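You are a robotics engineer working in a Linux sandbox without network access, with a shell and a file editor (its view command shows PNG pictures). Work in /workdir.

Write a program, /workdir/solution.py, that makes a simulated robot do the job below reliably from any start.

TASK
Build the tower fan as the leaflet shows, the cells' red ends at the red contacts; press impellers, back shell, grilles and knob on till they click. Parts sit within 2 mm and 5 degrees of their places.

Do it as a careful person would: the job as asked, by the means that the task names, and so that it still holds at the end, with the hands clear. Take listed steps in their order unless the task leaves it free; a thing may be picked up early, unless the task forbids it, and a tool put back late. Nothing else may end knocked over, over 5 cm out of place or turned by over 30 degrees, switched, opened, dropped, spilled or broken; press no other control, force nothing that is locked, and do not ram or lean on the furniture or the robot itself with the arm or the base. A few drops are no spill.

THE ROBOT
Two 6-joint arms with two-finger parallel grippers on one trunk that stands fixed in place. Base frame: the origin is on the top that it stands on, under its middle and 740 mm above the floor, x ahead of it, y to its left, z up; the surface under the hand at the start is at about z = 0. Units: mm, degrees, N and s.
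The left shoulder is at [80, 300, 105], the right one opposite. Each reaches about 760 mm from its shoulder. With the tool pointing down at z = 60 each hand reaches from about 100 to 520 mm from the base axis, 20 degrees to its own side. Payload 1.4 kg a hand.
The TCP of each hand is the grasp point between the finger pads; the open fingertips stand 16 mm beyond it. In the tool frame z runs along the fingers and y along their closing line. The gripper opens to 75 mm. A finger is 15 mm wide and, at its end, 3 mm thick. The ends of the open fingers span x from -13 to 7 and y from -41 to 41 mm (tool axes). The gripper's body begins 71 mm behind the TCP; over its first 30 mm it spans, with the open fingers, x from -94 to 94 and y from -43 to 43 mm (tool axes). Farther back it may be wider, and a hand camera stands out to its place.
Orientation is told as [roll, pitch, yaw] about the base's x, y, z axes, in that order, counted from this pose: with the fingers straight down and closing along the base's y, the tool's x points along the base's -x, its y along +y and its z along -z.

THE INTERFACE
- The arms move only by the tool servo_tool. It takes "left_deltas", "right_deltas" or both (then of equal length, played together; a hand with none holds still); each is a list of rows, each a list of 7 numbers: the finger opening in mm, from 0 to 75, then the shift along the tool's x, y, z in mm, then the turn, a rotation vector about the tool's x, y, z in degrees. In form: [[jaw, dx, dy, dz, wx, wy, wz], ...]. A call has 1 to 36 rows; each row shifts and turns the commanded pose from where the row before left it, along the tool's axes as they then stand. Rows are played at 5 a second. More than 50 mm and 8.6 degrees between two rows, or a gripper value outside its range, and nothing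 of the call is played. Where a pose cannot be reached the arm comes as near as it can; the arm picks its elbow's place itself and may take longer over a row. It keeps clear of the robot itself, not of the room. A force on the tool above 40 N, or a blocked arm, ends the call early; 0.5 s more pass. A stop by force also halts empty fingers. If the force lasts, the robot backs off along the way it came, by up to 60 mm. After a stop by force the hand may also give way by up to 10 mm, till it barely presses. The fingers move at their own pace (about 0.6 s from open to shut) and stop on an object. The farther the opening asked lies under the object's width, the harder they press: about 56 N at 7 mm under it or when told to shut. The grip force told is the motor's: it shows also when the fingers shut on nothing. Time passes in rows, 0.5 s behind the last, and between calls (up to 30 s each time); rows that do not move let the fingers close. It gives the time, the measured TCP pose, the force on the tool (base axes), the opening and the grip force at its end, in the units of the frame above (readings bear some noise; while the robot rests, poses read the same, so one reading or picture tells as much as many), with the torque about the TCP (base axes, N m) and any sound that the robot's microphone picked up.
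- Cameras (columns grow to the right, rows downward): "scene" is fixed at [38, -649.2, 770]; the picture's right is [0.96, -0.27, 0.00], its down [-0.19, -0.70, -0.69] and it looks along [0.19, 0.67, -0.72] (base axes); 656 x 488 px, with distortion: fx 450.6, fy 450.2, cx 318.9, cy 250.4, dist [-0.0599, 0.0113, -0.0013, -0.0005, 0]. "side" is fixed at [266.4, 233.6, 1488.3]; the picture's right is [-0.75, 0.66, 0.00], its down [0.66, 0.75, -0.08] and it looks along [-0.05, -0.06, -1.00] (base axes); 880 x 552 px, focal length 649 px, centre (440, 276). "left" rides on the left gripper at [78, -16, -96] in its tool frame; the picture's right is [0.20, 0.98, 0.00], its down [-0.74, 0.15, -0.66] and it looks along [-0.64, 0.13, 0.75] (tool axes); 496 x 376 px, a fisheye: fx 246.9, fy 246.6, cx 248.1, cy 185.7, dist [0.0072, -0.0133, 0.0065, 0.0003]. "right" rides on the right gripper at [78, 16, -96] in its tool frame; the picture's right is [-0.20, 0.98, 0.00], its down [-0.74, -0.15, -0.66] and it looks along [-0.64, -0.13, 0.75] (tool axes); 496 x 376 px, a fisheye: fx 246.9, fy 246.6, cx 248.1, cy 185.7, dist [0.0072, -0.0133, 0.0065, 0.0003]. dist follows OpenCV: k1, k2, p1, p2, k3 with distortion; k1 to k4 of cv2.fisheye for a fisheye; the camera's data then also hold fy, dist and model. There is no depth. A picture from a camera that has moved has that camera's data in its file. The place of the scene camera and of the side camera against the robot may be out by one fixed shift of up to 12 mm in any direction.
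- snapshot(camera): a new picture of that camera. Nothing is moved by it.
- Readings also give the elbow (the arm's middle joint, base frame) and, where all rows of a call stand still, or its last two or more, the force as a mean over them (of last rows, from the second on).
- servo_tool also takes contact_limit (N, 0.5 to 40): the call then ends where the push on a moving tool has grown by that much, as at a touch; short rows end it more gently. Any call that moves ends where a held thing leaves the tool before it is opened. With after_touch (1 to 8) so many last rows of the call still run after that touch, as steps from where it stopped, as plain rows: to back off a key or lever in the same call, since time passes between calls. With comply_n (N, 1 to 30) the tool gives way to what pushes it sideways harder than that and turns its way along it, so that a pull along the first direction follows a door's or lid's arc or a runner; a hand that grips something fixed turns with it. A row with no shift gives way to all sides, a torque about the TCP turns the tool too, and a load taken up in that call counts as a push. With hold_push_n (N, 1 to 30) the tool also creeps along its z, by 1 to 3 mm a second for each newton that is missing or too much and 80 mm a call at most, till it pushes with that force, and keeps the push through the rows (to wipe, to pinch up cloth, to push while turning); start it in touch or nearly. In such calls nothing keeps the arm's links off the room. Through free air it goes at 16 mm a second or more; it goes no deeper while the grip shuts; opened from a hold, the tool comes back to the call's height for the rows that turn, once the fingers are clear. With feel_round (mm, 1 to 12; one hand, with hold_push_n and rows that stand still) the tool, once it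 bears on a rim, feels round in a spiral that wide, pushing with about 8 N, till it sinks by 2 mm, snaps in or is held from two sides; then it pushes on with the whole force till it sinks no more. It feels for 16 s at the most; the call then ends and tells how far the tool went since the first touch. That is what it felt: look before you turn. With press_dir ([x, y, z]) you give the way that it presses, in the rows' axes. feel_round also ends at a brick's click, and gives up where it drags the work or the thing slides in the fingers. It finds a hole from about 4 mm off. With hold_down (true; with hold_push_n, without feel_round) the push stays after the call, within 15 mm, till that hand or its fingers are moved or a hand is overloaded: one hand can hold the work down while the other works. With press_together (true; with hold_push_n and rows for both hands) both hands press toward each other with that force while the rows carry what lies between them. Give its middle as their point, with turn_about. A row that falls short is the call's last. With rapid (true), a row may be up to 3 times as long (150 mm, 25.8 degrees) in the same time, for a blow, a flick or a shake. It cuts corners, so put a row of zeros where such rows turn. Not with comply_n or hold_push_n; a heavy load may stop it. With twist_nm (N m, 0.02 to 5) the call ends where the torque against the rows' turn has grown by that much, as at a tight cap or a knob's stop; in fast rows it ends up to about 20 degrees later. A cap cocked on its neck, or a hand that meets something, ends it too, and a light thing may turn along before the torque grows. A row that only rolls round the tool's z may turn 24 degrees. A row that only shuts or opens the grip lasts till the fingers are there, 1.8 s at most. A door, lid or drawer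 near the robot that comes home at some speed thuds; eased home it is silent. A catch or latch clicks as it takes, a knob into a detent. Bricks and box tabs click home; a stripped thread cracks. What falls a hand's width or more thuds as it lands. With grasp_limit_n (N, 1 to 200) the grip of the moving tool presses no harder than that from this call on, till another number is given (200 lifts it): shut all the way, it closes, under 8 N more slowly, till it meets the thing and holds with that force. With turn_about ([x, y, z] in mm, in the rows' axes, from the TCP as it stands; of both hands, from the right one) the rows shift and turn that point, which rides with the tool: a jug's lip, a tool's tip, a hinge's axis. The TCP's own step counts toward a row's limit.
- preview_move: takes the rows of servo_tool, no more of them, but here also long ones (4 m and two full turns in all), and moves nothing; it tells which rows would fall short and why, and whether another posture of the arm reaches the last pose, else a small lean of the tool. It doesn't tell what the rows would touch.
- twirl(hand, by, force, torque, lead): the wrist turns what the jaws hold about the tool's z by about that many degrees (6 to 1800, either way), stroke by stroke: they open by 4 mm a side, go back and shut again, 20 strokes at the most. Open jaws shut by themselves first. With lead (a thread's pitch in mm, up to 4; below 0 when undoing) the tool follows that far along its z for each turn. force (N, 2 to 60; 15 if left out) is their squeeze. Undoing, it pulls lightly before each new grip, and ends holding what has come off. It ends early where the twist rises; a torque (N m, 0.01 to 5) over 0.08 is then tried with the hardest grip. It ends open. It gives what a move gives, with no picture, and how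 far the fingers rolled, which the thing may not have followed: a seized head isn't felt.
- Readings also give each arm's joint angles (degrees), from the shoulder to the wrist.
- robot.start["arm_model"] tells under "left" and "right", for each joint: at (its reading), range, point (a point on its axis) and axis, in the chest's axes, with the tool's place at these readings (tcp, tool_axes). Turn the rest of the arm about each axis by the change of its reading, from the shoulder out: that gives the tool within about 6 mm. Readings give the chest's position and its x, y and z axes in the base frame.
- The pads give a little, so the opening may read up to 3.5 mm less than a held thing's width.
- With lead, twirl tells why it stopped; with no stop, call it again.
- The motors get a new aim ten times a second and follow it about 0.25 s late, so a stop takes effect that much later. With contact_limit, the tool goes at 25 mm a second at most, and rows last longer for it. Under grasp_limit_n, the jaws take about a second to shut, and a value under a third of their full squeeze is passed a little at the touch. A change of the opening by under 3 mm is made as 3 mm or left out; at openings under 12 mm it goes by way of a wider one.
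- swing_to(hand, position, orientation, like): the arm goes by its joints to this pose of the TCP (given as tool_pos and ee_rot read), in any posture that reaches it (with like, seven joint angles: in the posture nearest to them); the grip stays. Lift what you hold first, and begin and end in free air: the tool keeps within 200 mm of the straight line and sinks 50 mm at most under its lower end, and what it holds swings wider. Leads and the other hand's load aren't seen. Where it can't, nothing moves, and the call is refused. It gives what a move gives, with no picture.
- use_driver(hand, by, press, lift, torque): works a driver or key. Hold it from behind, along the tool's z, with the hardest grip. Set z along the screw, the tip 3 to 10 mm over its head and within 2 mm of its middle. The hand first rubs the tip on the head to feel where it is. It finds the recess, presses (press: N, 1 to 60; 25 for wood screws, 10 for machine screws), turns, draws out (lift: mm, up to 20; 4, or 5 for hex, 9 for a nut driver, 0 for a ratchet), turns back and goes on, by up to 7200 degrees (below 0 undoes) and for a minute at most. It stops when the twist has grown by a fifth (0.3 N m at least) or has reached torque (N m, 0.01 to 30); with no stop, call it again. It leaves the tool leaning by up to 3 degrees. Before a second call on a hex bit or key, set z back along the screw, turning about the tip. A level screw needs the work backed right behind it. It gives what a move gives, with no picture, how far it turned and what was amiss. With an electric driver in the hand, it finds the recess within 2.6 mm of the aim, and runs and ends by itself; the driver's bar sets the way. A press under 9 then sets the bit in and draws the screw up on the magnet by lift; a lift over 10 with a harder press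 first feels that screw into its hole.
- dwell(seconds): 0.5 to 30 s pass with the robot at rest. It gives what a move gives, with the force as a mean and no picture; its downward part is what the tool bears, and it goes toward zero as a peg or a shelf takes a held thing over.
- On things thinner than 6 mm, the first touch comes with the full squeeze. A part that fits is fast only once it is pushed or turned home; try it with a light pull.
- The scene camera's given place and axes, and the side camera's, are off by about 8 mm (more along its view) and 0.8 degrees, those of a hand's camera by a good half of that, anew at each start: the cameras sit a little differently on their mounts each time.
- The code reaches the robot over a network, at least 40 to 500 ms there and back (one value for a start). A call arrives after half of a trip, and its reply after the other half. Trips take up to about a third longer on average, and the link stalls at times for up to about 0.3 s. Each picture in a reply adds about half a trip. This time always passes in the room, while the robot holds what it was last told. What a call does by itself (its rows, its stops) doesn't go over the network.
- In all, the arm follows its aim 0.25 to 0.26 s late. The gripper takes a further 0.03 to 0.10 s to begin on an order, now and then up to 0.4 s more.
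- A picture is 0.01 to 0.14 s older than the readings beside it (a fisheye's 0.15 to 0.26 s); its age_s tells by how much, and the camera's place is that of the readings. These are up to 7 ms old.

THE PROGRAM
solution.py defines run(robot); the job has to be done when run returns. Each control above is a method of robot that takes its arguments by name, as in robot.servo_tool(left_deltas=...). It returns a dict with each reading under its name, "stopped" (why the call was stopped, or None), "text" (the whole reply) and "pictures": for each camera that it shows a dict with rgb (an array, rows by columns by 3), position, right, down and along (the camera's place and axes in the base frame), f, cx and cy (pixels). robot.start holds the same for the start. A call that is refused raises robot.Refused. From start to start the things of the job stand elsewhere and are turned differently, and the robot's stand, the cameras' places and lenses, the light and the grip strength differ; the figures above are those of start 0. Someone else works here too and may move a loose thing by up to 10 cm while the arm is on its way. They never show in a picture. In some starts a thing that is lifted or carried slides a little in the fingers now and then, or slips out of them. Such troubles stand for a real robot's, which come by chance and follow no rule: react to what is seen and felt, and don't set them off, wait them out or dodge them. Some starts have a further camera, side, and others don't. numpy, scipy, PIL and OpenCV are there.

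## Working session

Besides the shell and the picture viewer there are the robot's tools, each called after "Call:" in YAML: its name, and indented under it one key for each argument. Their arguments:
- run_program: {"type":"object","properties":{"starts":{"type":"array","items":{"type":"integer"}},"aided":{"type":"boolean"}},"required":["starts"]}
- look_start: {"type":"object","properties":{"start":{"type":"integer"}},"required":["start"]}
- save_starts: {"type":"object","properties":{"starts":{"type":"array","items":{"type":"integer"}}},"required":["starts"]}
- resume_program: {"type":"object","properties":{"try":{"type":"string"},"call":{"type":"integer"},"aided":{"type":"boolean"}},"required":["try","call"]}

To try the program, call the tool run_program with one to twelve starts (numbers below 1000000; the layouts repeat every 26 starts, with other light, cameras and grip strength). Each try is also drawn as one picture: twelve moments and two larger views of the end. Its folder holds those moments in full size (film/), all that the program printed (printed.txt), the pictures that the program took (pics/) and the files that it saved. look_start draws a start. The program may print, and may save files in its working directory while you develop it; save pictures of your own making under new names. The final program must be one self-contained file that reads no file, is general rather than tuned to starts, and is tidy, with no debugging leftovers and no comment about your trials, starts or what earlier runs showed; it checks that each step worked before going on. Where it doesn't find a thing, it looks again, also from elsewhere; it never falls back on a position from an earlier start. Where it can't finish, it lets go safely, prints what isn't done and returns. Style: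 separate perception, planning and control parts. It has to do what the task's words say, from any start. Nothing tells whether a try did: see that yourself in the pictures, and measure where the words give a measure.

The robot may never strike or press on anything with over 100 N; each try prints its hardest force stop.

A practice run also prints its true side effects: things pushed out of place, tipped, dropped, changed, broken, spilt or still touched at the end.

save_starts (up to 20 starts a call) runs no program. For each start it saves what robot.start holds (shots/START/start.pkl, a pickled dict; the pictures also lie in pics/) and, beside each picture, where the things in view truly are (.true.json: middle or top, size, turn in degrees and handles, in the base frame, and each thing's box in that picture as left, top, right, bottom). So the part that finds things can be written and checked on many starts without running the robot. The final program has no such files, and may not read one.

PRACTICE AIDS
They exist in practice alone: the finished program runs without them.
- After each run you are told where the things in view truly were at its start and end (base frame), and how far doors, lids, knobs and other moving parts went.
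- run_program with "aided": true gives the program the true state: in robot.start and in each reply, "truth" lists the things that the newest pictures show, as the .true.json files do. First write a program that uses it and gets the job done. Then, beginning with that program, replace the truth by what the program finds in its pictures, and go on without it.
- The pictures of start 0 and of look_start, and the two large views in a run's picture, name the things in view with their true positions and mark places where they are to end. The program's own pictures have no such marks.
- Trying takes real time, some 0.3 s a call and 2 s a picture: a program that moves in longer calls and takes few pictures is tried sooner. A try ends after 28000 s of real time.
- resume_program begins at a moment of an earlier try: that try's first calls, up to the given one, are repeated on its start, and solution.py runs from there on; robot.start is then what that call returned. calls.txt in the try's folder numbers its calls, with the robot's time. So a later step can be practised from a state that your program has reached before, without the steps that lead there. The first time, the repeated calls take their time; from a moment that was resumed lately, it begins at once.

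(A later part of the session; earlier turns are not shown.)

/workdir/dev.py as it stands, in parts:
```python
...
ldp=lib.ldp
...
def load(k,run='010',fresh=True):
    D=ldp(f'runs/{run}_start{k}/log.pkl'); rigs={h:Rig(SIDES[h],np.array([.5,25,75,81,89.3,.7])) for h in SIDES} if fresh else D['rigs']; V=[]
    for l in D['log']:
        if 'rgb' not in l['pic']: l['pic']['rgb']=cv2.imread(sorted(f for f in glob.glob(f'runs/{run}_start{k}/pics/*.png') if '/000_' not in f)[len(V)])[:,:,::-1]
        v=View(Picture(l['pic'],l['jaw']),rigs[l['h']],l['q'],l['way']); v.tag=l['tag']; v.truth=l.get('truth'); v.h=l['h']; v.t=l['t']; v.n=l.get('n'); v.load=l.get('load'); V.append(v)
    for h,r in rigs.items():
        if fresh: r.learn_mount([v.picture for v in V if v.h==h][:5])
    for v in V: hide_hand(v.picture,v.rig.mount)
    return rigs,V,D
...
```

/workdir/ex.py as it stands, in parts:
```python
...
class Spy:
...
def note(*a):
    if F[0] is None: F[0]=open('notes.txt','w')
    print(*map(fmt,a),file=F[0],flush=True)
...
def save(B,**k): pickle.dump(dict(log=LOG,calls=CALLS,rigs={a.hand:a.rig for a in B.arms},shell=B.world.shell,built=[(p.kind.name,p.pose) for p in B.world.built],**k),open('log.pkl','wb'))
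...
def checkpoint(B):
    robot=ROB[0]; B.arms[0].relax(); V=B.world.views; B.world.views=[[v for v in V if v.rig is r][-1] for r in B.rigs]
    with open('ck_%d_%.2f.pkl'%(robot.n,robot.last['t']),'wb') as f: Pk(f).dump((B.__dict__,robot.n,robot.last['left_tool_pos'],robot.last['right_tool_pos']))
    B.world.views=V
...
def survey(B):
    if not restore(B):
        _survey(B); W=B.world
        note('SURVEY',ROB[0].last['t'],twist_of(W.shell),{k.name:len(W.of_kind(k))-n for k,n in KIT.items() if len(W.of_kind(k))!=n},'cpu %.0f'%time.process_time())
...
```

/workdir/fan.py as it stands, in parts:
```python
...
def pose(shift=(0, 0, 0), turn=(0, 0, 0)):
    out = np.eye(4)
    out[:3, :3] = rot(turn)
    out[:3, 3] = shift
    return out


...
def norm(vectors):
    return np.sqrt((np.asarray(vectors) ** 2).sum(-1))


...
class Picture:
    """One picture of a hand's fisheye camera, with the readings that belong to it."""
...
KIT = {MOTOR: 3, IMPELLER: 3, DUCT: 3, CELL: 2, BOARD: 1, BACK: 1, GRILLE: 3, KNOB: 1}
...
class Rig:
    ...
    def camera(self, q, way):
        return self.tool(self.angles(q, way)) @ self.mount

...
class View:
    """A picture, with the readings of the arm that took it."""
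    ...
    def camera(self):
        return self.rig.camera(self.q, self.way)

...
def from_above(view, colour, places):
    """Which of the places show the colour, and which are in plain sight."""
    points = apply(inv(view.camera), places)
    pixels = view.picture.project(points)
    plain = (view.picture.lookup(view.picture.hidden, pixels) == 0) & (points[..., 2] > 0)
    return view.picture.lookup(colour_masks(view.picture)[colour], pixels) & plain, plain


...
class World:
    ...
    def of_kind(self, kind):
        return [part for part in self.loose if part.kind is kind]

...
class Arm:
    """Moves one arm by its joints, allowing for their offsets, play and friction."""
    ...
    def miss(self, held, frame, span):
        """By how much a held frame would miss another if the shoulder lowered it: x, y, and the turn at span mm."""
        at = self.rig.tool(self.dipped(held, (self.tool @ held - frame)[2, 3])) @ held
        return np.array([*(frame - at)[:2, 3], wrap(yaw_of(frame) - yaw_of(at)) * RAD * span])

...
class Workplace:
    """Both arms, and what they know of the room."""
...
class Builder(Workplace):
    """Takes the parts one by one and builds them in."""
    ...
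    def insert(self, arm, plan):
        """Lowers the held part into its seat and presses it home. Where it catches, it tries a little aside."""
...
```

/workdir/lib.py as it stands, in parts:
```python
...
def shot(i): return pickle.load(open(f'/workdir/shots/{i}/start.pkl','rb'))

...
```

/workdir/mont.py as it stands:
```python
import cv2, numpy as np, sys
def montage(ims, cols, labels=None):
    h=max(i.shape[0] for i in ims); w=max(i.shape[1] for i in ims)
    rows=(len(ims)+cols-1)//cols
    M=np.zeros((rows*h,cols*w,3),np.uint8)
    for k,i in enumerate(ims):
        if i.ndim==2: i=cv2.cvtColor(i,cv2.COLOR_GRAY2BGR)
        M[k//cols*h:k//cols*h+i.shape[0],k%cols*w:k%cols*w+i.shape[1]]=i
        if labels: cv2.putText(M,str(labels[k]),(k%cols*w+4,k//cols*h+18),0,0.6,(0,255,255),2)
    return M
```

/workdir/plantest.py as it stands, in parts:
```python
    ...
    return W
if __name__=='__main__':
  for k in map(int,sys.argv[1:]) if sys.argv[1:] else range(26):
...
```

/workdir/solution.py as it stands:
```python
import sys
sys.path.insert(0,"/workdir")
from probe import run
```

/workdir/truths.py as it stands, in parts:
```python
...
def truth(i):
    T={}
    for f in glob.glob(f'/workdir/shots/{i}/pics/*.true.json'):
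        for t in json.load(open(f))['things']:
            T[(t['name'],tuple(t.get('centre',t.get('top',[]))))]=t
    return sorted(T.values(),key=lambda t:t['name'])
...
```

```bash
cd /workdir && cat > sol_survey.py <<'E'
import sys
sys.path.insert(0,"/workdir")
from ex import *
def run(robot):
    B=Builder(Spy(robot))
    try: B.survey(); checkpoint(B)
    except Exception: note(traceback.format_exc())
    save(B)
E
cp sol_survey.py solution.py; python3 -c "import solution"
```

```text
(no output)
```

Call:
run_program:
  starts: [8,11,12,13,15,16,17]
  aided: true

```text
start 8: the program ran to its end; ended at 123 s after 44 calls; force stops 0; side effects: none; picture: runs/016_start8/film.png
truly, at the start (base frame, mm): tower fan motor middle [46.0, 123.0, 20.0], turned -24.0 degrees; air duct middle [127.0, -160.0, 13.0], turned -166.0 degrees; tower fan motor middle [178.0, 154.0, 20.0], turned -121.0 degrees; air duct middle [244.0, -335.0, 13.0], turned -69.0 degrees; tower fan motor middle [271.0, 340.0, 20.0], turned 31.0 degrees; air duct middle [449.0, -236.0, 13.0], turned 15.0 degrees; red-tipped cell middle [404.0, 188.0, 9.0], turned 26.0 degrees; red-tipped cell middle [541.0, 317.0, 9.0], turned -2.0 degrees; control board middle [462.0, 42.0, 26.0], turned -171.0 degrees; impeller middle [307.0, 233.0, 7.0], turned -161.0 degrees; impeller middle [351.0, 299.0, 7.0], turned 159.0 degrees; impeller middle [370.0, 397.0, 7.0], turned 30.0 degrees; tower fan back shell middle [384.0, -15.0, 21.0], turned -88.0 degrees; speed knob middle [277.0, -255.0, 8.0], turned -16.0 degrees; inlet grille middle [146.0, -64.0, 6.0], turned 139.0 degrees; inlet grille middle [518.0, -386.0, 6.0], turned -33.0 degrees
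truly, at the end (base frame, mm): tower fan motor middle [46.0, 123.0, 20.0], turned -24.0 degrees; air duct middle [127.0, -160.0, 13.0], turned -166.0 degrees; tower fan motor middle [178.0, 154.0, 20.0], turned -121.0 degrees; air duct middle [244.0, -335.0, 13.0], turned -69.0 degrees; tower fan motor middle [271.0, 340.0, 20.0], turned 31.0 degrees; air duct middle [449.0, -236.0, 13.0], turned 15.0 degrees; red-tipped cell middle [404.0, 188.0, 9.0], turned 26.0 degrees; red-tipped cell middle [541.0, 317.0, 9.0], turned -2.0 degrees; control board middle [462.0, 42.0, 26.0], turned -171.0 degrees; impeller middle [307.0, 233.0, 7.0], turned -161.0 degrees; impeller middle [351.0, 299.0, 7.0], turned 159.0 degrees; impeller middle [370.0, 397.0, 7.0], turned 30.0 degrees; tower fan back shell middle [384.0, -15.0, 21.0], turned -88.0 degrees; speed knob middle [277.0, -255.0, 8.0], turned -16.0 degrees; inlet grille middle [146.0, -64.0, 6.0], turned 139.0 degrees; inlet grille middle [518.0, -386.0, 6.0], turned -33.0 degrees

start 11: the program ran to its end; ended at 127 s after 44 calls; force stops 0; side effects: none; picture: runs/016_start11/film.png
truly, at the start (base frame, mm): tower fan motor middle [195.0, 165.0, 20.0], turned 164.0 degrees; air duct middle [185.0, -263.0, 13.0], turned -72.0 degrees; tower fan motor middle [129.0, -149.0, 20.0], turned 91.0 degrees; air duct middle [250.0, -511.0, 13.0], turned -84.0 degrees; tower fan motor middle [237.0, 335.0, 20.0], turned 23.0 degrees; air duct middle [244.0, -710.0, 13.0], turned 115.0 degrees; red-tipped cell middle [334.0, 49.0, 9.0], turned 7.0 degrees; red-tipped cell middle [537.0, 79.0, 9.0], turned -14.0 degrees; control board middle [416.0, -544.0, 26.0], turned -25.0 degrees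; impeller middle [128.0, -76.0, 7.0], turned 44.0 degrees; impeller middle [207.0, 29.0, 7.0], turned -81.0 degrees; impeller middle [472.0, 270.0, 7.0], turned -18.0 degrees; tower fan back shell middle [385.0, -199.0, 21.0], turned -89.0 degrees; speed knob middle [180.0, -408.0, 8.0], turned 154.0 degrees; inlet grille middle [353.0, -639.0, 6.0], turned -141.0 degrees; inlet grille middle [448.0, -428.0, 6.0], turned -62.0 degrees
truly, at the end (base frame, mm): tower fan motor middle [195.0, 165.0, 20.0], turned 164.0 degrees; air duct middle [185.0, -263.0, 13.0], turned -72.0 degrees; tower fan motor middle [129.0, -149.0, 20.0], turned 91.0 degrees; air duct middle [250.0, -511.0, 13.0], turned -84.0 degrees; tower fan motor middle [237.0, 335.0, 20.0], turned 23.0 degrees; air duct middle [244.0, -710.0, 13.0], turned 115.0 degrees; red-tipped cell middle [334.0, 49.0, 9.0], turned 7.0 degrees; red-tipped cell middle [537.0, 79.0, 9.0], turned -14.0 degrees; control board middle [416.0, -544.0, 26.0], turned -25.0 degrees; impeller middle [128.0, -76.0, 7.0], turned 44.0 degrees; impeller middle [207.0, 29.0, 7.0], turned -81.0 degrees; impeller middle [472.0, 270.0, 7.0], turned -18.0 degrees; tower fan back shell middle [385.0, -199.0, 21.0], turned -89.0 degrees; speed knob middle [180.0, -408.0, 8.0], turned 154.0 degrees; inlet grille middle [353.0, -639.0, 6.0], turned -141.0 degrees; inlet grille middle [448.0, -428.0, 6.0], turned -62.0 degrees

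start 12: the program ran to its end; ended at 126 s after 44 calls; force stops 0; side effects: none; picture: runs/016_start12/film.png
truly, at the start (base frame, mm): tower fan motor middle [145.0, -51.0, 20.0], turned 17.0 degrees; air duct middle [126.0, -441.0, 13.0], turned 9.0 degrees; tower fan motor middle [213.0, 275.0, 20.0], turned 101.0 degrees; air duct middle [476.0, -474.0, 13.0], turned 18.0 degrees; tower fan motor middle [170.0, 421.0, 20.0], turned -15.0 degrees; air duct middle [307.0, -387.0, 13.0], turned 9.0 degrees; red-tipped cell middle [450.0, 143.0, 17.0], turned -100.0 degrees; red-tipped cell middle [537.0, 225.0, 9.0], turned 106.0 degrees; control board middle [335.0, -296.0, 26.0], turned 143.0 degrees; impeller middle [250.0, 201.0, 7.0], turned -72.0 degrees; impeller middle [367.0, 269.0, 7.0], turned 7.0 degrees; impeller middle [444.0, 376.0, 7.0], turned -67.0 degrees; tower fan back shell middle [387.0, -95.0, 21.0], turned -92.0 degrees; speed knob middle [471.0, -56.0, 8.0], turned 75.0 degrees; inlet grille middle [115.0, -183.0, 6.0], turned -98.0 degrees; inlet grille middle [244.0, -549.0, 6.0], turned 84.0 degrees
truly, at the end (base frame, mm): tower fan motor middle [145.0, -51.0, 20.0], turned 17.0 degrees; air duct middle [126.0, -441.0, 13.0], turned 9.0 degrees; tower fan motor middle [213.0, 275.0, 20.0], turned 101.0 degrees; air duct middle [476.0, -474.0, 13.0], turned 18.0 degrees; tower fan motor middle [170.0, 421.0, 20.0], turned -15.0 degrees; air duct middle [307.0, -387.0, 13.0], turned 9.0 degrees; red-tipped cell middle [450.0, 143.0, 17.0], turned -100.0 degrees; red-tipped cell middle [537.0, 225.0, 9.0], turned 106.0 degrees; control board middle [335.0, -296.0, 26.0], turned 143.0 degrees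; impeller middle [250.0, 201.0, 7.0], turned -72.0 degrees; impeller middle [367.0, 269.0, 7.0], turned 7.0 degrees; impeller middle [444.0, 376.0, 7.0], turned -67.0 degrees; tower fan back shell middle [387.0, -95.0, 21.0], turned -92.0 degrees; speed knob middle [471.0, -56.0, 8.0], turned 75.0 degrees; inlet grille middle [115.0, -183.0, 6.0], turned -98.0 degrees; inlet grille middle [244.0, -549.0, 6.0], turned 84.0 degrees

start 13: the program ran to its end; ended at 117 s after 44 calls; force stops 0; side effects: none; picture: runs/016_start13/film.png
truly, at the start (base frame, mm): tower fan motor middle [426.0, 518.0, 20.0], turned -86.0 degrees; air duct middle [127.0, -102.0, 13.0], turned -81.0 degrees; tower fan motor middle [242.0, 484.0, 20.0], turned 138.0 degrees; air duct middle [434.0, -359.0, 13.0], turned -52.0 degrees; tower fan motor middle [116.0, 556.0, 20.0], turned -19.0 degrees; air duct middle [282.0, -282.0, 13.0], turned -13.0 degrees; red-tipped cell middle [256.0, 380.0, 9.0], turned 93.0 degrees; red-tipped cell middle [501.0, 378.0, 9.0], turned -83.0 degrees; control board middle [198.0, -124.0, 26.0], turned -20.0 degrees; impeller middle [151.0, 150.0, 7.0], turned 27.0 degrees; impeller middle [197.0, 333.0, 7.0], turned -47.0 degrees; impeller middle [357.0, 487.0, 7.0], turned 78.0 degrees; tower fan back shell middle [390.0, 99.0, 21.0], turned -89.0 degrees; speed knob middle [302.0, -207.0, 8.0], turned 161.0 degrees; inlet grille middle [159.0, -352.0, 6.0], turned -99.0 degrees; inlet grille middle [422.0, -144.0, 6.0], turned 7.0 degrees
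truly, at the end (base frame, mm): tower fan motor middle [426.0, 518.0, 20.0], turned -86.0 degrees; air duct middle [127.0, -102.0, 13.0], turned -81.0 degrees; tower fan motor middle [242.0, 484.0, 20.0], turned 138.0 degrees; air duct middle [434.0, -359.0, 13.0], turned -52.0 degrees; tower fan motor middle [116.0, 556.0, 20.0], turned -19.0 degrees; air duct middle [282.0, -282.0, 13.0], turned -13.0 degrees; red-tipped cell middle [256.0, 380.0, 9.0], turned 93.0 degrees; red-tipped cell middle [501.0, 378.0, 9.0], turned -83.0 degrees; control board middle [198.0, -124.0, 26.0], turned -20.0 degrees; impeller middle [151.0, 150.0, 7.0], turned 27.0 degrees; impeller middle [197.0, 333.0, 7.0], turned -47.0 degrees; impeller middle [357.0, 487.0, 7.0], turned 78.0 degrees; tower fan back shell middle [390.0, 99.0, 21.0], turned -89.0 degrees; speed knob middle [302.0, -207.0, 8.0], turned 161.0 degrees; inlet grille middle [159.0, -352.0, 6.0], turned -99.0 degrees; inlet grille middle [422.0, -144.0, 6.0], turned 7.0 degrees

start 15: the program ran to its end; ended at 132 s after 44 calls; force stops 0; side effects: none; picture: runs/016_start15/film.png
truly, at the start (base frame, mm): tower fan motor middle [190.0, 243.0, 20.0], turned 110.0 degrees; air duct middle [400.0, -268.0, 13.0], turned 91.0 degrees; tower fan motor middle [239.0, 532.0, 20.0], turned 95.0 degrees; air duct middle [416.0, -161.0, 13.0], turned -157.0 degrees; tower fan motor middle [175.0, 327.0, 20.0], turned 84.0 degrees; air duct middle [177.0, -345.0, 13.0], turned 15.0 degrees; red-tipped cell middle [346.0, 331.0, 9.0], turned -36.0 degrees; red-tipped cell middle [428.0, 352.0, 9.0], turned 128.0 degrees; control board middle [176.0, -101.0, 26.0], turned 176.0 degrees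; impeller middle [146.0, 90.0, 7.0], turned 26.0 degrees; impeller middle [632.0, 257.0, 7.0], turned -77.0 degrees; impeller middle [300.0, 464.0, 7.0], turned -77.0 degrees; tower fan back shell middle [412.0, 54.0, 21.0], turned 92.0 degrees; speed knob middle [321.0, -457.0, 8.0], turned -99.0 degrees; inlet grille middle [197.0, -466.0, 6.0], turned -180.0 degrees; inlet grille middle [309.0, -340.0, 6.0], turned -148.0 degrees
truly, at the end (base frame, mm): tower fan motor middle [190.0, 243.0, 20.0], turned 110.0 degrees; air duct middle [400.0, -268.0, 13.0], turned 91.0 degrees; tower fan motor middle [239.0, 532.0, 20.0], turned 95.0 degrees; air duct middle [416.0, -161.0, 13.0], turned -157.0 degrees; tower fan motor middle [175.0, 327.0, 20.0], turned 84.0 degrees; air duct middle [177.0, -345.0, 13.0], turned 15.0 degrees; red-tipped cell middle [346.0, 331.0, 9.0], turned -36.0 degrees; red-tipped cell middle [428.0, 352.0, 9.0], turned 128.0 degrees; control board middle [176.0, -101.0, 26.0], turned 176.0 degrees; impeller middle [146.0, 90.0, 7.0], turned 26.0 degrees; impeller middle [632.0, 257.0, 7.0], turned -77.0 degrees; impeller middle [300.0, 464.0, 7.0], turned -77.0 degrees; tower fan back shell middle [412.0, 54.0, 21.0], turned 92.0 degrees; speed knob middle [321.0, -457.0, 8.0], turned -99.0 degrees; inlet grille middle [197.0, -466.0, 6.0], turned -180.0 degrees; inlet grille middle [309.0, -340.0, 6.0], turned -148.0 degrees

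start 16: the program ran to its end; ended at 113 s after 43 calls; force stops 0; side effects: none; picture: runs/016_start16/film.png
truly, at the start (base frame, mm): tower fan motor middle [243.0, 491.0, 20.0], turned -40.0 degrees; air duct middle [300.0, -264.0, 13.0], turned -45.0 degrees; tower fan motor middle [-33.0, 486.0, 20.0], turned 164.0 degrees; air duct middle [367.0, 66.0, 13.0], turned 9.0 degrees; tower fan motor middle [273.0, 642.0, 20.0], turned 164.0 degrees; air duct middle [230.0, -126.0, 13.0], turned 135.0 degrees; red-tipped cell middle [233.0, 567.0, 9.0], turned 173.0 degrees; red-tipped cell middle [412.0, 537.0, 9.0], turned -49.0 degrees; control board middle [63.0, 127.0, 26.0], turned 43.0 degrees; impeller middle [301.0, 392.0, 7.0], turned -168.0 degrees; impeller middle [-68.0, 402.0, 7.0], turned -73.0 degrees; impeller middle [106.0, 594.0, 7.0], turned -94.0 degrees; tower fan back shell middle [282.0, 196.0, 21.0], turned -94.0 degrees; speed knob middle [305.0, -61.0, 8.0], turned 163.0 degrees; inlet grille middle [374.0, -127.0, 6.0], turned 109.0 degrees; inlet grille middle [125.0, -36.0, 6.0], turned -139.0 degrees
truly, at the end (base frame, mm): tower fan motor middle [243.0, 491.0, 20.0], turned -40.0 degrees; air duct middle [300.0, -264.0, 13.0], turned -45.0 degrees; tower fan motor middle [-33.0, 486.0, 20.0], turned 164.0 degrees; air duct middle [367.0, 66.0, 13.0], turned 9.0 degrees; tower fan motor middle [273.0, 642.0, 20.0], turned 164.0 degrees; air duct middle [230.0, -126.0, 13.0], turned 135.0 degrees; red-tipped cell middle [233.0, 567.0, 9.0], turned 173.0 degrees; red-tipped cell middle [412.0, 537.0, 9.0], turned -49.0 degrees; control board middle [63.0, 127.0, 26.0], turned 43.0 degrees;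 impeller middle [301.0, 392.0, 7.0], turned -168.0 degrees; impeller middle [-68.0, 402.0, 7.0], turned -73.0 degrees; impeller middle [106.0, 594.0, 7.0], turned -94.0 degrees; tower fan back shell middle [282.0, 196.0, 21.0], turned -94.0 degrees; speed knob middle [305.0, -61.0, 8.0], turned 163.0 degrees; inlet grille middle [374.0, -127.0, 6.0], turned 109.0 degrees; inlet grille middle [125.0, -36.0, 6.0], turned -139.0 degrees

start 17: the program ran to its end; ended at 120 s after 44 calls; force stops 0; side effects: none; picture: runs/016_start17/film.png
truly, at the start (base frame, mm): tower fan motor middle [171.0, 248.0, 20.0], turned 176.0 degrees; air duct middle [124.0, -101.0, 13.0], turned -20.0 degrees; tower fan motor middle [292.0, 320.0, 20.0], turned 102.0 degrees; air duct middle [331.0, -359.0, 13.0], turned -102.0 degrees; tower fan motor middle [145.0, 494.0, 20.0], turned 158.0 degrees; air duct middle [332.0, -265.0, 13.0], turned -93.0 degrees; red-tipped cell middle [438.0, 460.0, 9.0], turned 31.0 degrees; red-tipped cell middle [534.0, 316.0, 9.0], turned 121.0 degrees; control board middle [437.0, -358.0, 26.0], turned -149.0 degrees; impeller middle [189.0, 145.0, 7.0], turned 162.0 degrees; impeller middle [385.0, 359.0, 7.0], turned -128.0 degrees; impeller middle [358.0, 517.0, 7.0], turned -170.0 degrees; tower fan back shell middle [392.0, 22.0, 21.0], turned -83.0 degrees; speed knob middle [470.0, -267.0, 8.0], turned 21.0 degrees; inlet grille middle [143.0, 4.0, 6.0], turned 114.0 degrees; inlet grille middle [238.0, -294.0, 6.0], turned -44.0 degrees
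truly, at the end (base frame, mm): tower fan motor middle [171.0, 248.0, 20.0], turned 176.0 degrees; air duct middle [124.0, -101.0, 13.0], turned -20.0 degrees; tower fan motor middle [292.0, 320.0, 20.0], turned 102.0 degrees; air duct middle [331.0, -359.0, 13.0], turned -102.0 degrees; tower fan motor middle [145.0, 494.0, 20.0], turned 158.0 degrees; air duct middle [332.0, -265.0, 13.0], turned -93.0 degrees; red-tipped cell middle [438.0, 460.0, 9.0], turned 31.0 degrees; red-tipped cell middle [534.0, 316.0, 9.0], turned 121.0 degrees; control board middle [437.0, -358.0, 26.0], turned -149.0 degrees; impeller middle [189.0, 145.0, 7.0], turned 162.0 degrees; impeller middle [385.0, 359.0, 7.0], turned -128.0 degrees; impeller middle [358.0, 517.0, 7.0], turned -170.0 degrees; tower fan back shell middle [392.0, 22.0, 21.0], turned -83.0 degrees; speed knob middle [470.0, -267.0, 8.0], turned 21.0 degrees; inlet grille middle [143.0, 4.0, 6.0], turned 114.0 degrees; inlet grille middle [238.0, -294.0, 6.0], turned -44.0 degrees
```

Call:
run_program:
  starts: [19,20,21,22,23,24,25]
  aided: true

```text
start 19: the program ran to its end; ended at 118 s after 44 calls; force stops 0; side effects: none; picture: runs/017_start19/film.png
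truly, at the start (base frame, mm): tower fan motor middle [312.0, 297.0, 20.0], turned 84.0 degrees; air duct middle [383.0, -223.0, 13.0], turned 85.0 degrees; tower fan motor middle [220.0, 490.0, 20.0], turned -151.0 degrees; air duct middle [430.0, -414.0, 13.0], turned -179.0 degrees; tower fan motor middle [267.0, 394.0, 20.0], turned -62.0 degrees; air duct middle [337.0, -530.0, 13.0], turned 106.0 degrees; red-tipped cell middle [413.0, 233.0, 17.0], turned -117.0 degrees; red-tipped cell middle [408.0, 316.0, 9.0], turned 47.0 degrees; control board middle [471.0, -105.0, 26.0], turned -112.0 degrees; impeller middle [111.0, 131.0, 7.0], turned 114.0 degrees; impeller middle [519.0, 277.0, 7.0], turned 166.0 degrees; impeller middle [418.0, 418.0, 7.0], turned 3.0 degrees; tower fan back shell middle [377.0, 16.0, 21.0], turned -93.0 degrees; speed knob middle [165.0, -66.0, 8.0], turned 61.0 degrees; inlet grille middle [225.0, -254.0, 6.0], turned -117.0 degrees; inlet grille middle [348.0, -297.0, 6.0], turned 90.0 degrees
truly, at the end (base frame, mm): tower fan motor middle [312.0, 297.0, 20.0], turned 84.0 degrees; air duct middle [383.0, -223.0, 13.0], turned 85.0 degrees; tower fan motor middle [220.0, 490.0, 20.0], turned -151.0 degrees; air duct middle [430.0, -414.0, 13.0], turned -179.0 degrees; tower fan motor middle [267.0, 394.0, 20.0], turned -62.0 degrees; air duct middle [337.0, -530.0, 13.0], turned 106.0 degrees; red-tipped cell middle [413.0, 233.0, 17.0], turned -117.0 degrees; red-tipped cell middle [408.0, 316.0, 9.0], turned 47.0 degrees; control board middle [471.0, -105.0, 26.0], turned -112.0 degrees; impeller middle [111.0, 131.0, 7.0], turned 114.0 degrees; impeller middle [519.0, 277.0, 7.0], turned 166.0 degrees; impeller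 middle [418.0, 418.0, 7.0], turned 3.0 degrees; tower fan back shell middle [377.0, 16.0, 21.0], turned -93.0 degrees; speed knob middle [165.0, -66.0, 8.0], turned 61.0 degrees; inlet grille middle [225.0, -254.0, 6.0], turned -117.0 degrees; inlet grille middle [348.0, -297.0, 6.0], turned 90.0 degrees

start 20: the program ran to its end; ended at 121 s after 44 calls; force stops 0; side effects: none; picture: runs/017_start20/film.png
truly, at the start (base frame, mm): tower fan motor middle [465.0, 19.0, 20.0], turned 13.0 degrees; air duct middle [308.0, -302.0, 13.0], turned 16.0 degrees; tower fan motor middle [314.0, 450.0, 20.0], turned -137.0 degrees; air duct middle [187.0, -70.0, 13.0], turned -52.0 degrees; tower fan motor middle [252.0, 365.0, 20.0], turned 13.0 degrees; air duct middle [198.0, -423.0, 13.0], turned -55.0 degrees; red-tipped cell middle [319.0, 245.0, 9.0], turned -53.0 degrees; red-tipped cell middle [422.0, 409.0, 9.0], turned 142.0 degrees; control board middle [346.0, -511.0, 26.0], turned 151.0 degrees; impeller middle [95.0, -9.0, 7.0], turned 63.0 degrees; impeller middle [184.0, 229.0, 7.0], turned -66.0 degrees; impeller middle [112.0, 544.0, 7.0], turned 70.0 degrees; tower fan back shell middle [390.0, 10.0, 21.0], turned -90.0 degrees; speed knob middle [414.0, -353.0, 8.0], turned 7.0 degrees; inlet grille middle [398.0, -223.0, 6.0], turned 77.0 degrees; inlet grille middle [196.0, -221.0, 6.0], turned 48.0 degrees
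truly, at the end (base frame, mm): tower fan motor middle [465.0, 19.0, 20.0], turned 13.0 degrees; air duct middle [308.0, -302.0, 13.0], turned 16.0 degrees; tower fan motor middle [314.0, 450.0, 20.0], turned -137.0 degrees; air duct middle [187.0, -70.0, 13.0], turned -52.0 degrees; tower fan motor middle [252.0, 365.0, 20.0], turned 13.0 degrees; air duct middle [198.0, -423.0, 13.0], turned -55.0 degrees; red-tipped cell middle [319.0, 245.0, 9.0], turned -53.0 degrees; red-tipped cell middle [422.0, 409.0, 9.0], turned 142.0 degrees; control board middle [346.0, -511.0, 26.0], turned 151.0 degrees; impeller middle [95.0, -9.0, 7.0], turned 63.0 degrees; impeller middle [184.0, 229.0, 7.0], turned -66.0 degrees; impeller middle [112.0, 544.0, 7.0], turned 70.0 degrees; tower fan back shell middle [390.0, 10.0, 21.0], turned -90.0 degrees; speed knob middle [414.0, -353.0, 8.0], turned 7.0 degrees; inlet grille middle [398.0, -223.0, 6.0], turned 77.0 degrees; inlet grille middle [196.0, -221.0, 6.0], turned 48.0 degrees

start 21: the program ran to its end; ended at 127 s after 44 calls; force stops 0; side effects: none; picture: runs/017_start21/film.png
truly, at the start (base frame, mm): tower fan motor middle [372.0, 568.0, 20.0], turned -83.0 degrees; air duct middle [141.0, 136.0, 13.0], turned 160.0 degrees; tower fan motor middle [146.0, 245.0, 20.0], turned -104.0 degrees; air duct middle [264.0, -102.0, 13.0], turned 119.0 degrees; tower fan motor middle [305.0, 677.0, 20.0], turned 53.0 degrees; air duct middle [319.0, -224.0, 13.0], turned 45.0 degrees; red-tipped cell middle [308.0, 498.0, 9.0], turned -144.0 degrees; red-tipped cell middle [495.0, 507.0, 9.0], turned 164.0 degrees; control board middle [178.0, -58.0, 26.0], turned -93.0 degrees;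 impeller middle [294.0, 424.0, 7.0], turned 81.0 degrees; impeller middle [136.0, 372.0, 7.0], turned -46.0 degrees; impeller middle [48.0, 555.0, 7.0], turned -123.0 degrees; tower fan back shell middle [378.0, 201.0, 21.0], turned -89.0 degrees; speed knob middle [478.0, 202.0, 8.0], turned 178.0 degrees; inlet grille middle [372.0, -5.0, 6.0], turned -85.0 degrees; inlet grille middle [508.0, -153.0, 6.0], turned 11.0 degrees
truly, at the end (base frame, mm): tower fan motor middle [372.0, 568.0, 20.0], turned -83.0 degrees; air duct middle [141.0, 136.0, 13.0], turned 160.0 degrees; tower fan motor middle [146.0, 245.0, 20.0], turned -104.0 degrees; air duct middle [264.0, -102.0, 13.0], turned 119.0 degrees; tower fan motor middle [305.0, 677.0, 20.0], turned 53.0 degrees; air duct middle [319.0, -224.0, 13.0], turned 45.0 degrees; red-tipped cell middle [308.0, 498.0, 9.0], turned -144.0 degrees; red-tipped cell middle [495.0, 507.0, 9.0], turned 164.0 degrees; control board middle [178.0, -58.0, 26.0], turned -93.0 degrees; impeller middle [294.0, 424.0, 7.0], turned 81.0 degrees; impeller middle [136.0, 372.0, 7.0], turned -46.0 degrees; impeller middle [48.0, 555.0, 7.0], turned -123.0 degrees; tower fan back shell middle [378.0, 201.0, 21.0], turned -89.0 degrees; speed knob middle [478.0, 202.0, 8.0], turned 178.0 degrees; inlet grille middle [372.0, -5.0, 6.0], turned -85.0 degrees; inlet grille middle [508.0, -153.0, 6.0], turned 11.0 degrees

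start 22: the program ran to its end; ended at 129 s after 44 calls; force stops 0; side effects: none; picture: runs/017_start22/film.png
truly, at the start (base frame, mm): tower fan motor middle [601.0, 495.0, 20.0], turned 39.0 degrees; air duct middle [157.0, 249.0, 13.0], turned 78.0 degrees; tower fan motor middle [126.0, 413.0, 20.0], turned 28.0 degrees; air duct middle [357.0, -84.0, 13.0], turned -42.0 degrees; tower fan motor middle [43.0, 562.0, 20.0], turned 142.0 degrees; air duct middle [357.0, -294.0, 13.0], turned -141.0 degrees; red-tipped cell middle [354.0, 547.0, 9.0], turned -96.0 degrees; red-tipped cell middle [441.0, 391.0, 9.0], turned -17.0 degrees; control board middle [314.0, -180.0, 26.0], turned -9.0 degrees; impeller middle [229.0, 451.0, 7.0], turned 166.0 degrees; impeller middle [417.0, 537.0, 7.0], turned -114.0 degrees; impeller middle [191.0, 655.0, 7.0], turned 8.0 degrees; tower fan back shell middle [385.0, 183.0, 21.0], turned -88.0 degrees; speed knob middle [146.0, 76.0, 8.0], turned 108.0 degrees; inlet grille middle [124.0, -64.0, 6.0], turned 130.0 degrees; inlet grille middle [246.0, -242.0, 6.0], turned 92.0 degrees
truly, at the end (base frame, mm): tower fan motor middle [601.0, 495.0, 20.0], turned 39.0 degrees; air duct middle [157.0, 249.0, 13.0], turned 78.0 degrees; tower fan motor middle [126.0, 413.0, 20.0], turned 28.0 degrees; air duct middle [357.0, -84.0, 13.0], turned -42.0 degrees; tower fan motor middle [43.0, 562.0, 20.0], turned 142.0 degrees; air duct middle [357.0, -294.0, 13.0], turned -141.0 degrees; red-tipped cell middle [354.0, 547.0, 9.0], turned -96.0 degrees; red-tipped cell middle [441.0, 391.0, 9.0], turned -17.0 degrees; control board middle [314.0, -180.0, 26.0], turned -9.0 degrees; impeller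 middle [229.0, 451.0, 7.0], turned 166.0 degrees; impeller middle [417.0, 537.0, 7.0], turned -114.0 degrees; impeller middle [191.0, 655.0, 7.0], turned 8.0 degrees; tower fan back shell middle [385.0, 183.0, 21.0], turned -88.0 degrees; speed knob middle [146.0, 76.0, 8.0], turned 108.0 degrees; inlet grille middle [124.0, -64.0, 6.0], turned 130.0 degrees; inlet grille middle [246.0, -242.0, 6.0], turned 92.0 degrees

start 23: the program ran to its end; ended at 140 s after 44 calls; force stops 0; side effects: none; picture: runs/017_start23/film.png
truly, at the start (base frame, mm): tower fan motor middle [53.0, 114.0, 20.0], turned 149.0 degrees; air duct middle [371.0, -418.0, 13.0], turned 2.0 degrees; tower fan motor middle [196.0, 385.0, 20.0], turned -106.0 degrees; air duct middle [395.0, -304.0, 13.0], turned 74.0 degrees; tower fan motor middle [163.0, 99.0, 20.0], turned 157.0 degrees; air duct middle [201.0, -344.0, 13.0], turned 126.0 degrees; red-tipped cell middle [270.0, 137.0, 9.0], turned -97.0 degrees; red-tipped cell middle [525.0, 141.0, 9.0], turned 163.0 degrees; control board middle [277.0, -495.0, 26.0], turned 61.0 degrees; impeller middle [346.0, 142.0, 7.0], turned -40.0 degrees; impeller middle [481.0, 320.0, 7.0], turned -36.0 degrees; impeller middle [494.0, 246.0, 7.0], turned 101.0 degrees; tower fan back shell middle [424.0, -58.0, 21.0], turned -78.0 degrees; speed knob middle [468.0, -360.0, 8.0], turned 64.0 degrees; inlet grille middle [143.0, -63.0, 6.0], turned 173.0 degrees; inlet grille middle [549.0, -442.0, 6.0], turned -11.0 degrees
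truly, at the end (base frame, mm): tower fan motor middle [53.0, 114.0, 20.0], turned 149.0 degrees; air duct middle [371.0, -418.0, 13.0], turned 2.0 degrees; tower fan motor middle [196.0, 385.0, 20.0], turned -106.0 degrees; air duct middle [395.0, -304.0, 13.0], turned 74.0 degrees; tower fan motor middle [163.0, 99.0, 20.0], turned 157.0 degrees; air duct middle [201.0, -344.0, 13.0], turned 126.0 degrees; red-tipped cell middle [270.0, 137.0, 9.0], turned -97.0 degrees; red-tipped cell middle [525.0, 141.0, 9.0], turned 163.0 degrees; control board middle [277.0, -495.0, 26.0], turned 61.0 degrees; impeller middle [346.0, 142.0, 7.0], turned -40.0 degrees; impeller middle [481.0, 320.0, 7.0], turned -36.0 degrees; impeller middle [494.0, 246.0, 7.0], turned 101.0 degrees; tower fan back shell middle [424.0, -58.0, 21.0], turned -78.0 degrees; speed knob middle [468.0, -360.0, 8.0], turned 64.0 degrees; inlet grille middle [143.0, -63.0, 6.0], turned 173.0 degrees; inlet grille middle [549.0, -442.0, 6.0], turned -11.0 degrees

start 24: the program ran to its end; ended at 118 s after 44 calls; force stops 0; side effects: none; picture: runs/017_start24/film.png
truly, at the start (base frame, mm): tower fan motor middle [181.0, 566.0, 20.0], turned 108.0 degrees; air duct middle [306.0, -311.0, 13.0], turned -6.0 degrees; tower fan motor middle [153.0, 264.0, 20.0], turned -96.0 degrees; air duct middle [495.0, -196.0, 13.0], turned 98.0 degrees; tower fan motor middle [458.0, 384.0, 20.0], turned -47.0 degrees; air duct middle [221.0, -191.0, 13.0], turned 35.0 degrees; red-tipped cell middle [301.0, 371.0, 17.0], turned -95.0 degrees; red-tipped cell middle [344.0, 367.0, 17.0], turned -95.0 degrees; control board middle [450.0, -117.0, 26.0], turned 39.0 degrees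; impeller middle [472.0, 235.0, 7.0], turned -123.0 degrees; impeller middle [141.0, 415.0, 7.0], turned 157.0 degrees; impeller middle [313.0, 464.0, 7.0], turned 125.0 degrees; tower fan back shell middle [392.0, 140.0, 21.0], turned -87.0 degrees; speed knob middle [403.0, -50.0, 8.0], turned -51.0 degrees; inlet grille middle [336.0, -120.0, 6.0], turned 25.0 degrees; inlet grille middle [154.0, -21.0, 6.0], turned 44.0 degrees
truly, at the end (base frame, mm): tower fan motor middle [181.0, 566.0, 20.0], turned 108.0 degrees; air duct middle [306.0, -311.0, 13.0], turned -6.0 degrees; tower fan motor middle [153.0, 264.0, 20.0], turned -96.0 degrees; air duct middle [495.0, -196.0, 13.0], turned 98.0 degrees; tower fan motor middle [458.0, 384.0, 20.0], turned -47.0 degrees; air duct middle [221.0, -191.0, 13.0], turned 35.0 degrees; red-tipped cell middle [301.0, 371.0, 17.0], turned -95.0 degrees; red-tipped cell middle [344.0, 367.0, 17.0], turned -95.0 degrees; control board middle [450.0, -117.0, 26.0], turned 39.0 degrees; impeller middle [472.0, 235.0, 7.0], turned -123.0 degrees; impeller middle [141.0, 415.0, 7.0], turned 157.0 degrees; impeller middle [313.0, 464.0, 7.0], turned 125.0 degrees; tower fan back shell middle [392.0, 140.0, 21.0], turned -87.0 degrees; speed knob middle [403.0, -50.0, 8.0], turned -51.0 degrees; inlet grille middle [336.0, -120.0, 6.0], turned 25.0 degrees; inlet grille middle [154.0, -21.0, 6.0], turned 44.0 degrees

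start 25: the program ran to its end; ended at 132 s after 44 calls; force stops 0; side effects: none; picture: runs/017_start25/film.png
truly, at the start (base frame, mm): tower fan motor middle [445.0, 559.0, 20.0], turned 99.0 degrees; air duct middle [380.0, -108.0, 13.0], turned 162.0 degrees; tower fan motor middle [211.0, 451.0, 20.0], turned -39.0 degrees; air duct middle [257.0, -249.0, 13.0], turned -104.0 degrees; tower fan motor middle [128.0, 206.0, 20.0], turned -34.0 degrees; air duct middle [390.0, -202.0, 13.0], turned 3.0 degrees; red-tipped cell middle [382.0, 492.0, 9.0], turned 172.0 degrees; red-tipped cell middle [378.0, 418.0, 9.0], turned 0.0 degrees; control board middle [468.0, 139.0, 26.0], turned -49.0 degrees; impeller middle [210.0, 340.0, 7.0], turned 66.0 degrees; impeller middle [50.0, 495.0, 7.0], turned -110.0 degrees; impeller middle [213.0, 549.0, 7.0], turned -103.0 degrees; tower fan back shell middle [385.0, 116.0, 21.0], turned -87.0 degrees; speed knob middle [375.0, -274.0, 8.0], turned -62.0 degrees; inlet grille middle [177.0, 103.0, 6.0], turned -161.0 degrees; inlet grille middle [81.0, 87.0, 6.0], turned 4.0 degrees
truly, at the end (base frame, mm): tower fan motor middle [445.0, 559.0, 20.0], turned 99.0 degrees; air duct middle [380.0, -108.0, 13.0], turned 162.0 degrees; tower fan motor middle [211.0, 451.0, 20.0], turned -39.0 degrees; air duct middle [257.0, -249.0, 13.0], turned -104.0 degrees; tower fan motor middle [128.0, 206.0, 20.0], turned -34.0 degrees; air duct middle [390.0, -202.0, 13.0], turned 3.0 degrees; red-tipped cell middle [382.0, 492.0, 9.0], turned 172.0 degrees; red-tipped cell middle [378.0, 418.0, 9.0], turned 0.0 degrees; control board middle [468.0, 139.0, 26.0], turned -49.0 degrees; impeller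 middle [210.0, 340.0, 7.0], turned 66.0 degrees; impeller middle [50.0, 495.0, 7.0], turned -110.0 degrees; impeller middle [213.0, 549.0, 7.0], turned -103.0 degrees; tower fan back shell middle [385.0, 116.0, 21.0], turned -87.0 degrees; speed knob middle [375.0, -274.0, 8.0], turned -62.0 degrees; inlet grille middle [177.0, 103.0, 6.0], turned -161.0 degrees; inlet grille middle [81.0, 87.0, 6.0], turned 4.0 degrees
```

```bash
cd /workdir && export OMP_NUM_THREADS=1 && mkdir -p cache && cat > sv.py <<'E'
# offline replay of the survey on recorded views -> cache/w_K.pkl ; usage: sv.py [part n]
from dev import *
import fan,truths,json,os
cv2.setNumThreads(0)
RUN={k:r for r in('013','016','017') for k in range(26) if os.path.exists(f'runs/{r}_start{k}')}
class Pk(pickle.Pickler):
    def persistent_id(s,o):
        if isinstance(o,Kind): return o.name
class Up(pickle.Unpickler):
    def persistent_load(s,i): return {k.name:k for k in KIT}[i]
def views_of(k,run=None):
    run=run or RUN[k]; D=ldp(f'runs/{run}_start{k}/log.pkl'); fs=sorted(f for f in glob.glob(f'runs/{run}_start{k}/pics/*.png') if '/000_' not in f)
    for l,f in zip(D['log'],fs):
        l['pic']['rgb']=cv2.imread(f)[:,:,::-1]; yield l
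class Fake:
    def __init__(s,k): s.start=lib.shot(k%26)
def replay(k,run=None):
    L=views_of(k,run)
    def snapshot(a):
        l=next(L); assert l['h']==a.hand; a.q,a.way=l['q'],l['way']; return View(Picture(l['pic'],l['jaw']),a.rig,l['q'],l['way'])
    Arm.snapshot=snapshot; Arm.follow=lambda *a,**k:None; Workplace.travel=lambda *a,**k:None
    B=Builder(Fake(k)); B.survey(); return B
def dump(B,k):
    for v in B.world.views: v.picture.rgb=np.clip(v.picture.rgb*1,0,255).astype(np.float16)
    with open(f'cache/w_{k}.pkl','wb') as f: Pk(f).dump((B.world,B.rigs))
def world(k):
    W,rigs=Up(open(f'cache/w_{k}.pkl','rb')).load()
    for v in W.views: v.picture.rgb=v.picture.rgb.astype(np.float32)
    return W,rigs
def kind_of(t): return next(k for k in KIT if k.name in t['name'])
def report(k,W):
    T=truths.truth(k%26); used=set(); miss=[]; err=[]
    for t in T:
        c=[p for p in W.of_kind(kind_of(t)) if norm(p.pose[:2,3]-t['centre'][:2])<20]
        if c: used.add(c[0]); err.append(norm(c[0].pose[:2,3]-t['centre'][:2]))
        else: miss.append((kind_of(t).name,[int(x) for x in t['centre'][:2]]))
    extra=[(p.kind.name,p.pose[:2,3].round().tolist(),round(p.merit,1)) for p in W.loose if p not in used]
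    g=[e for e in extra if e[0]=='grille']
    if g: extra.remove(max(g,key=lambda e:e[2]))
    else: miss.append('grille3')
    print(k,'err %.0f'%max(err),'MISS',miss,'EXTRA',extra,flush=True)
if __name__=='__main__':
    ks=[int(x) for x in sys.argv[1].split(',')] if ',' in sys.argv[1] else range(int(sys.argv[1]),26,2)
    for k in ks:
        B=replay(k); report(k,B.world); dump(B,k)
E
(python3 sv.py 0 > o1.txt 2>&1 &) ; time python3 sv.py 1 > o2.txt 2>&1; sleep 15; sort -n o1.txt o2.txt
```

```text
0 err 6 MISS [] EXTRA []
1 err 2 MISS [] EXTRA []
2 err 3 MISS [] EXTRA []
3 err 4 MISS [('motor', [48, 150])] EXTRA [('duct', [42.0, 153.0], np.float64(0.2))]
4 err 2 MISS [('motor', [147, 2])] EXTRA []
5 err 3 MISS [('knob', [118, -190])] EXTRA []
6 err 8 MISS [] EXTRA [('cell', [472.0, 132.0], np.float64(0.9)), ('cell', [433.0, 143.0], np.float64(0.2)), ('impeller', [202.0, 46.0], np.float64(0.2)), ('impeller', [14.0, 148.0], np.float64(0.2))]
7 err 4 MISS [] EXTRA []
8 err 3 MISS [('motor', [46, 123])] EXTRA [('duct', [46.0, 124.0], np.float64(0.2))]
9 err 3 MISS [] EXTRA []
10 err 13 MISS [] EXTRA []
11 err 5 MISS [('knob', [180, -408])] EXTRA []
12 err 6 MISS [] EXTRA []
13 err 4 MISS [] EXTRA []
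14 err 4 MISS [] EXTRA []
15 err 4 MISS [] EXTRA []
16 err 4 MISS [('impeller', [-68, 402]), ('motor', [-33, 486])] EXTRA []
17 err 6 MISS [] EXTRA []
18 err 8 MISS [] EXTRA []
19 err 3 MISS [] EXTRA []
20 err 3 MISS [] EXTRA []
21 err 10 MISS [] EXTRA []
22 err 11 MISS [('motor', [601, 495])] EXTRA [('duct', [594.0, 498.0], np.float64(0.2))]
23 err 8 MISS [] EXTRA []
24 err 3 MISS [] EXTRA []
25 err 5 MISS [] EXTRA []
real	6m7.617s
user	4m42.457s
sys	0m0.815s
```

```bash
cd /workdir && export OMP_NUM_THREADS=1 && cat > t.py <<'E'
from sv import *
ims=[]
for k in range(26):
    W,rigs=world(k)
    table,pale,seen=np.zeros((3,*MAP.shape[:2]))
    for view in W.views:
        weight=np.minimum(1,300/norm(MAP-view.camera[:3,3]))**3
        t,p=from_above(view,'table',MAP); table+=weight*t; seen+=weight*p; pale+=weight*from_above(view,'pale',MAP)[0]
    im=np.stack([pale/(seen+1e-3),(seen>0)*.25+.5*pale/(seen+1e-3),table/(seen+1e-3)],-1)
    im=cv2.resize((im*255).astype(np.uint8)[::-1,::-1].copy(),None,fx=1.6,fy=1.6,interpolation=cv2.INTER_NEAREST)
    for y in(-300,0,300): cv2.circle(im,mpx(60*abs(y)/300,y,1.6),3,(0,255,255),-1)
    ims.append(im)
out(ims,5,[str(k) for k in range(26)])
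E
python3 t.py
```

```text
(no output)
```

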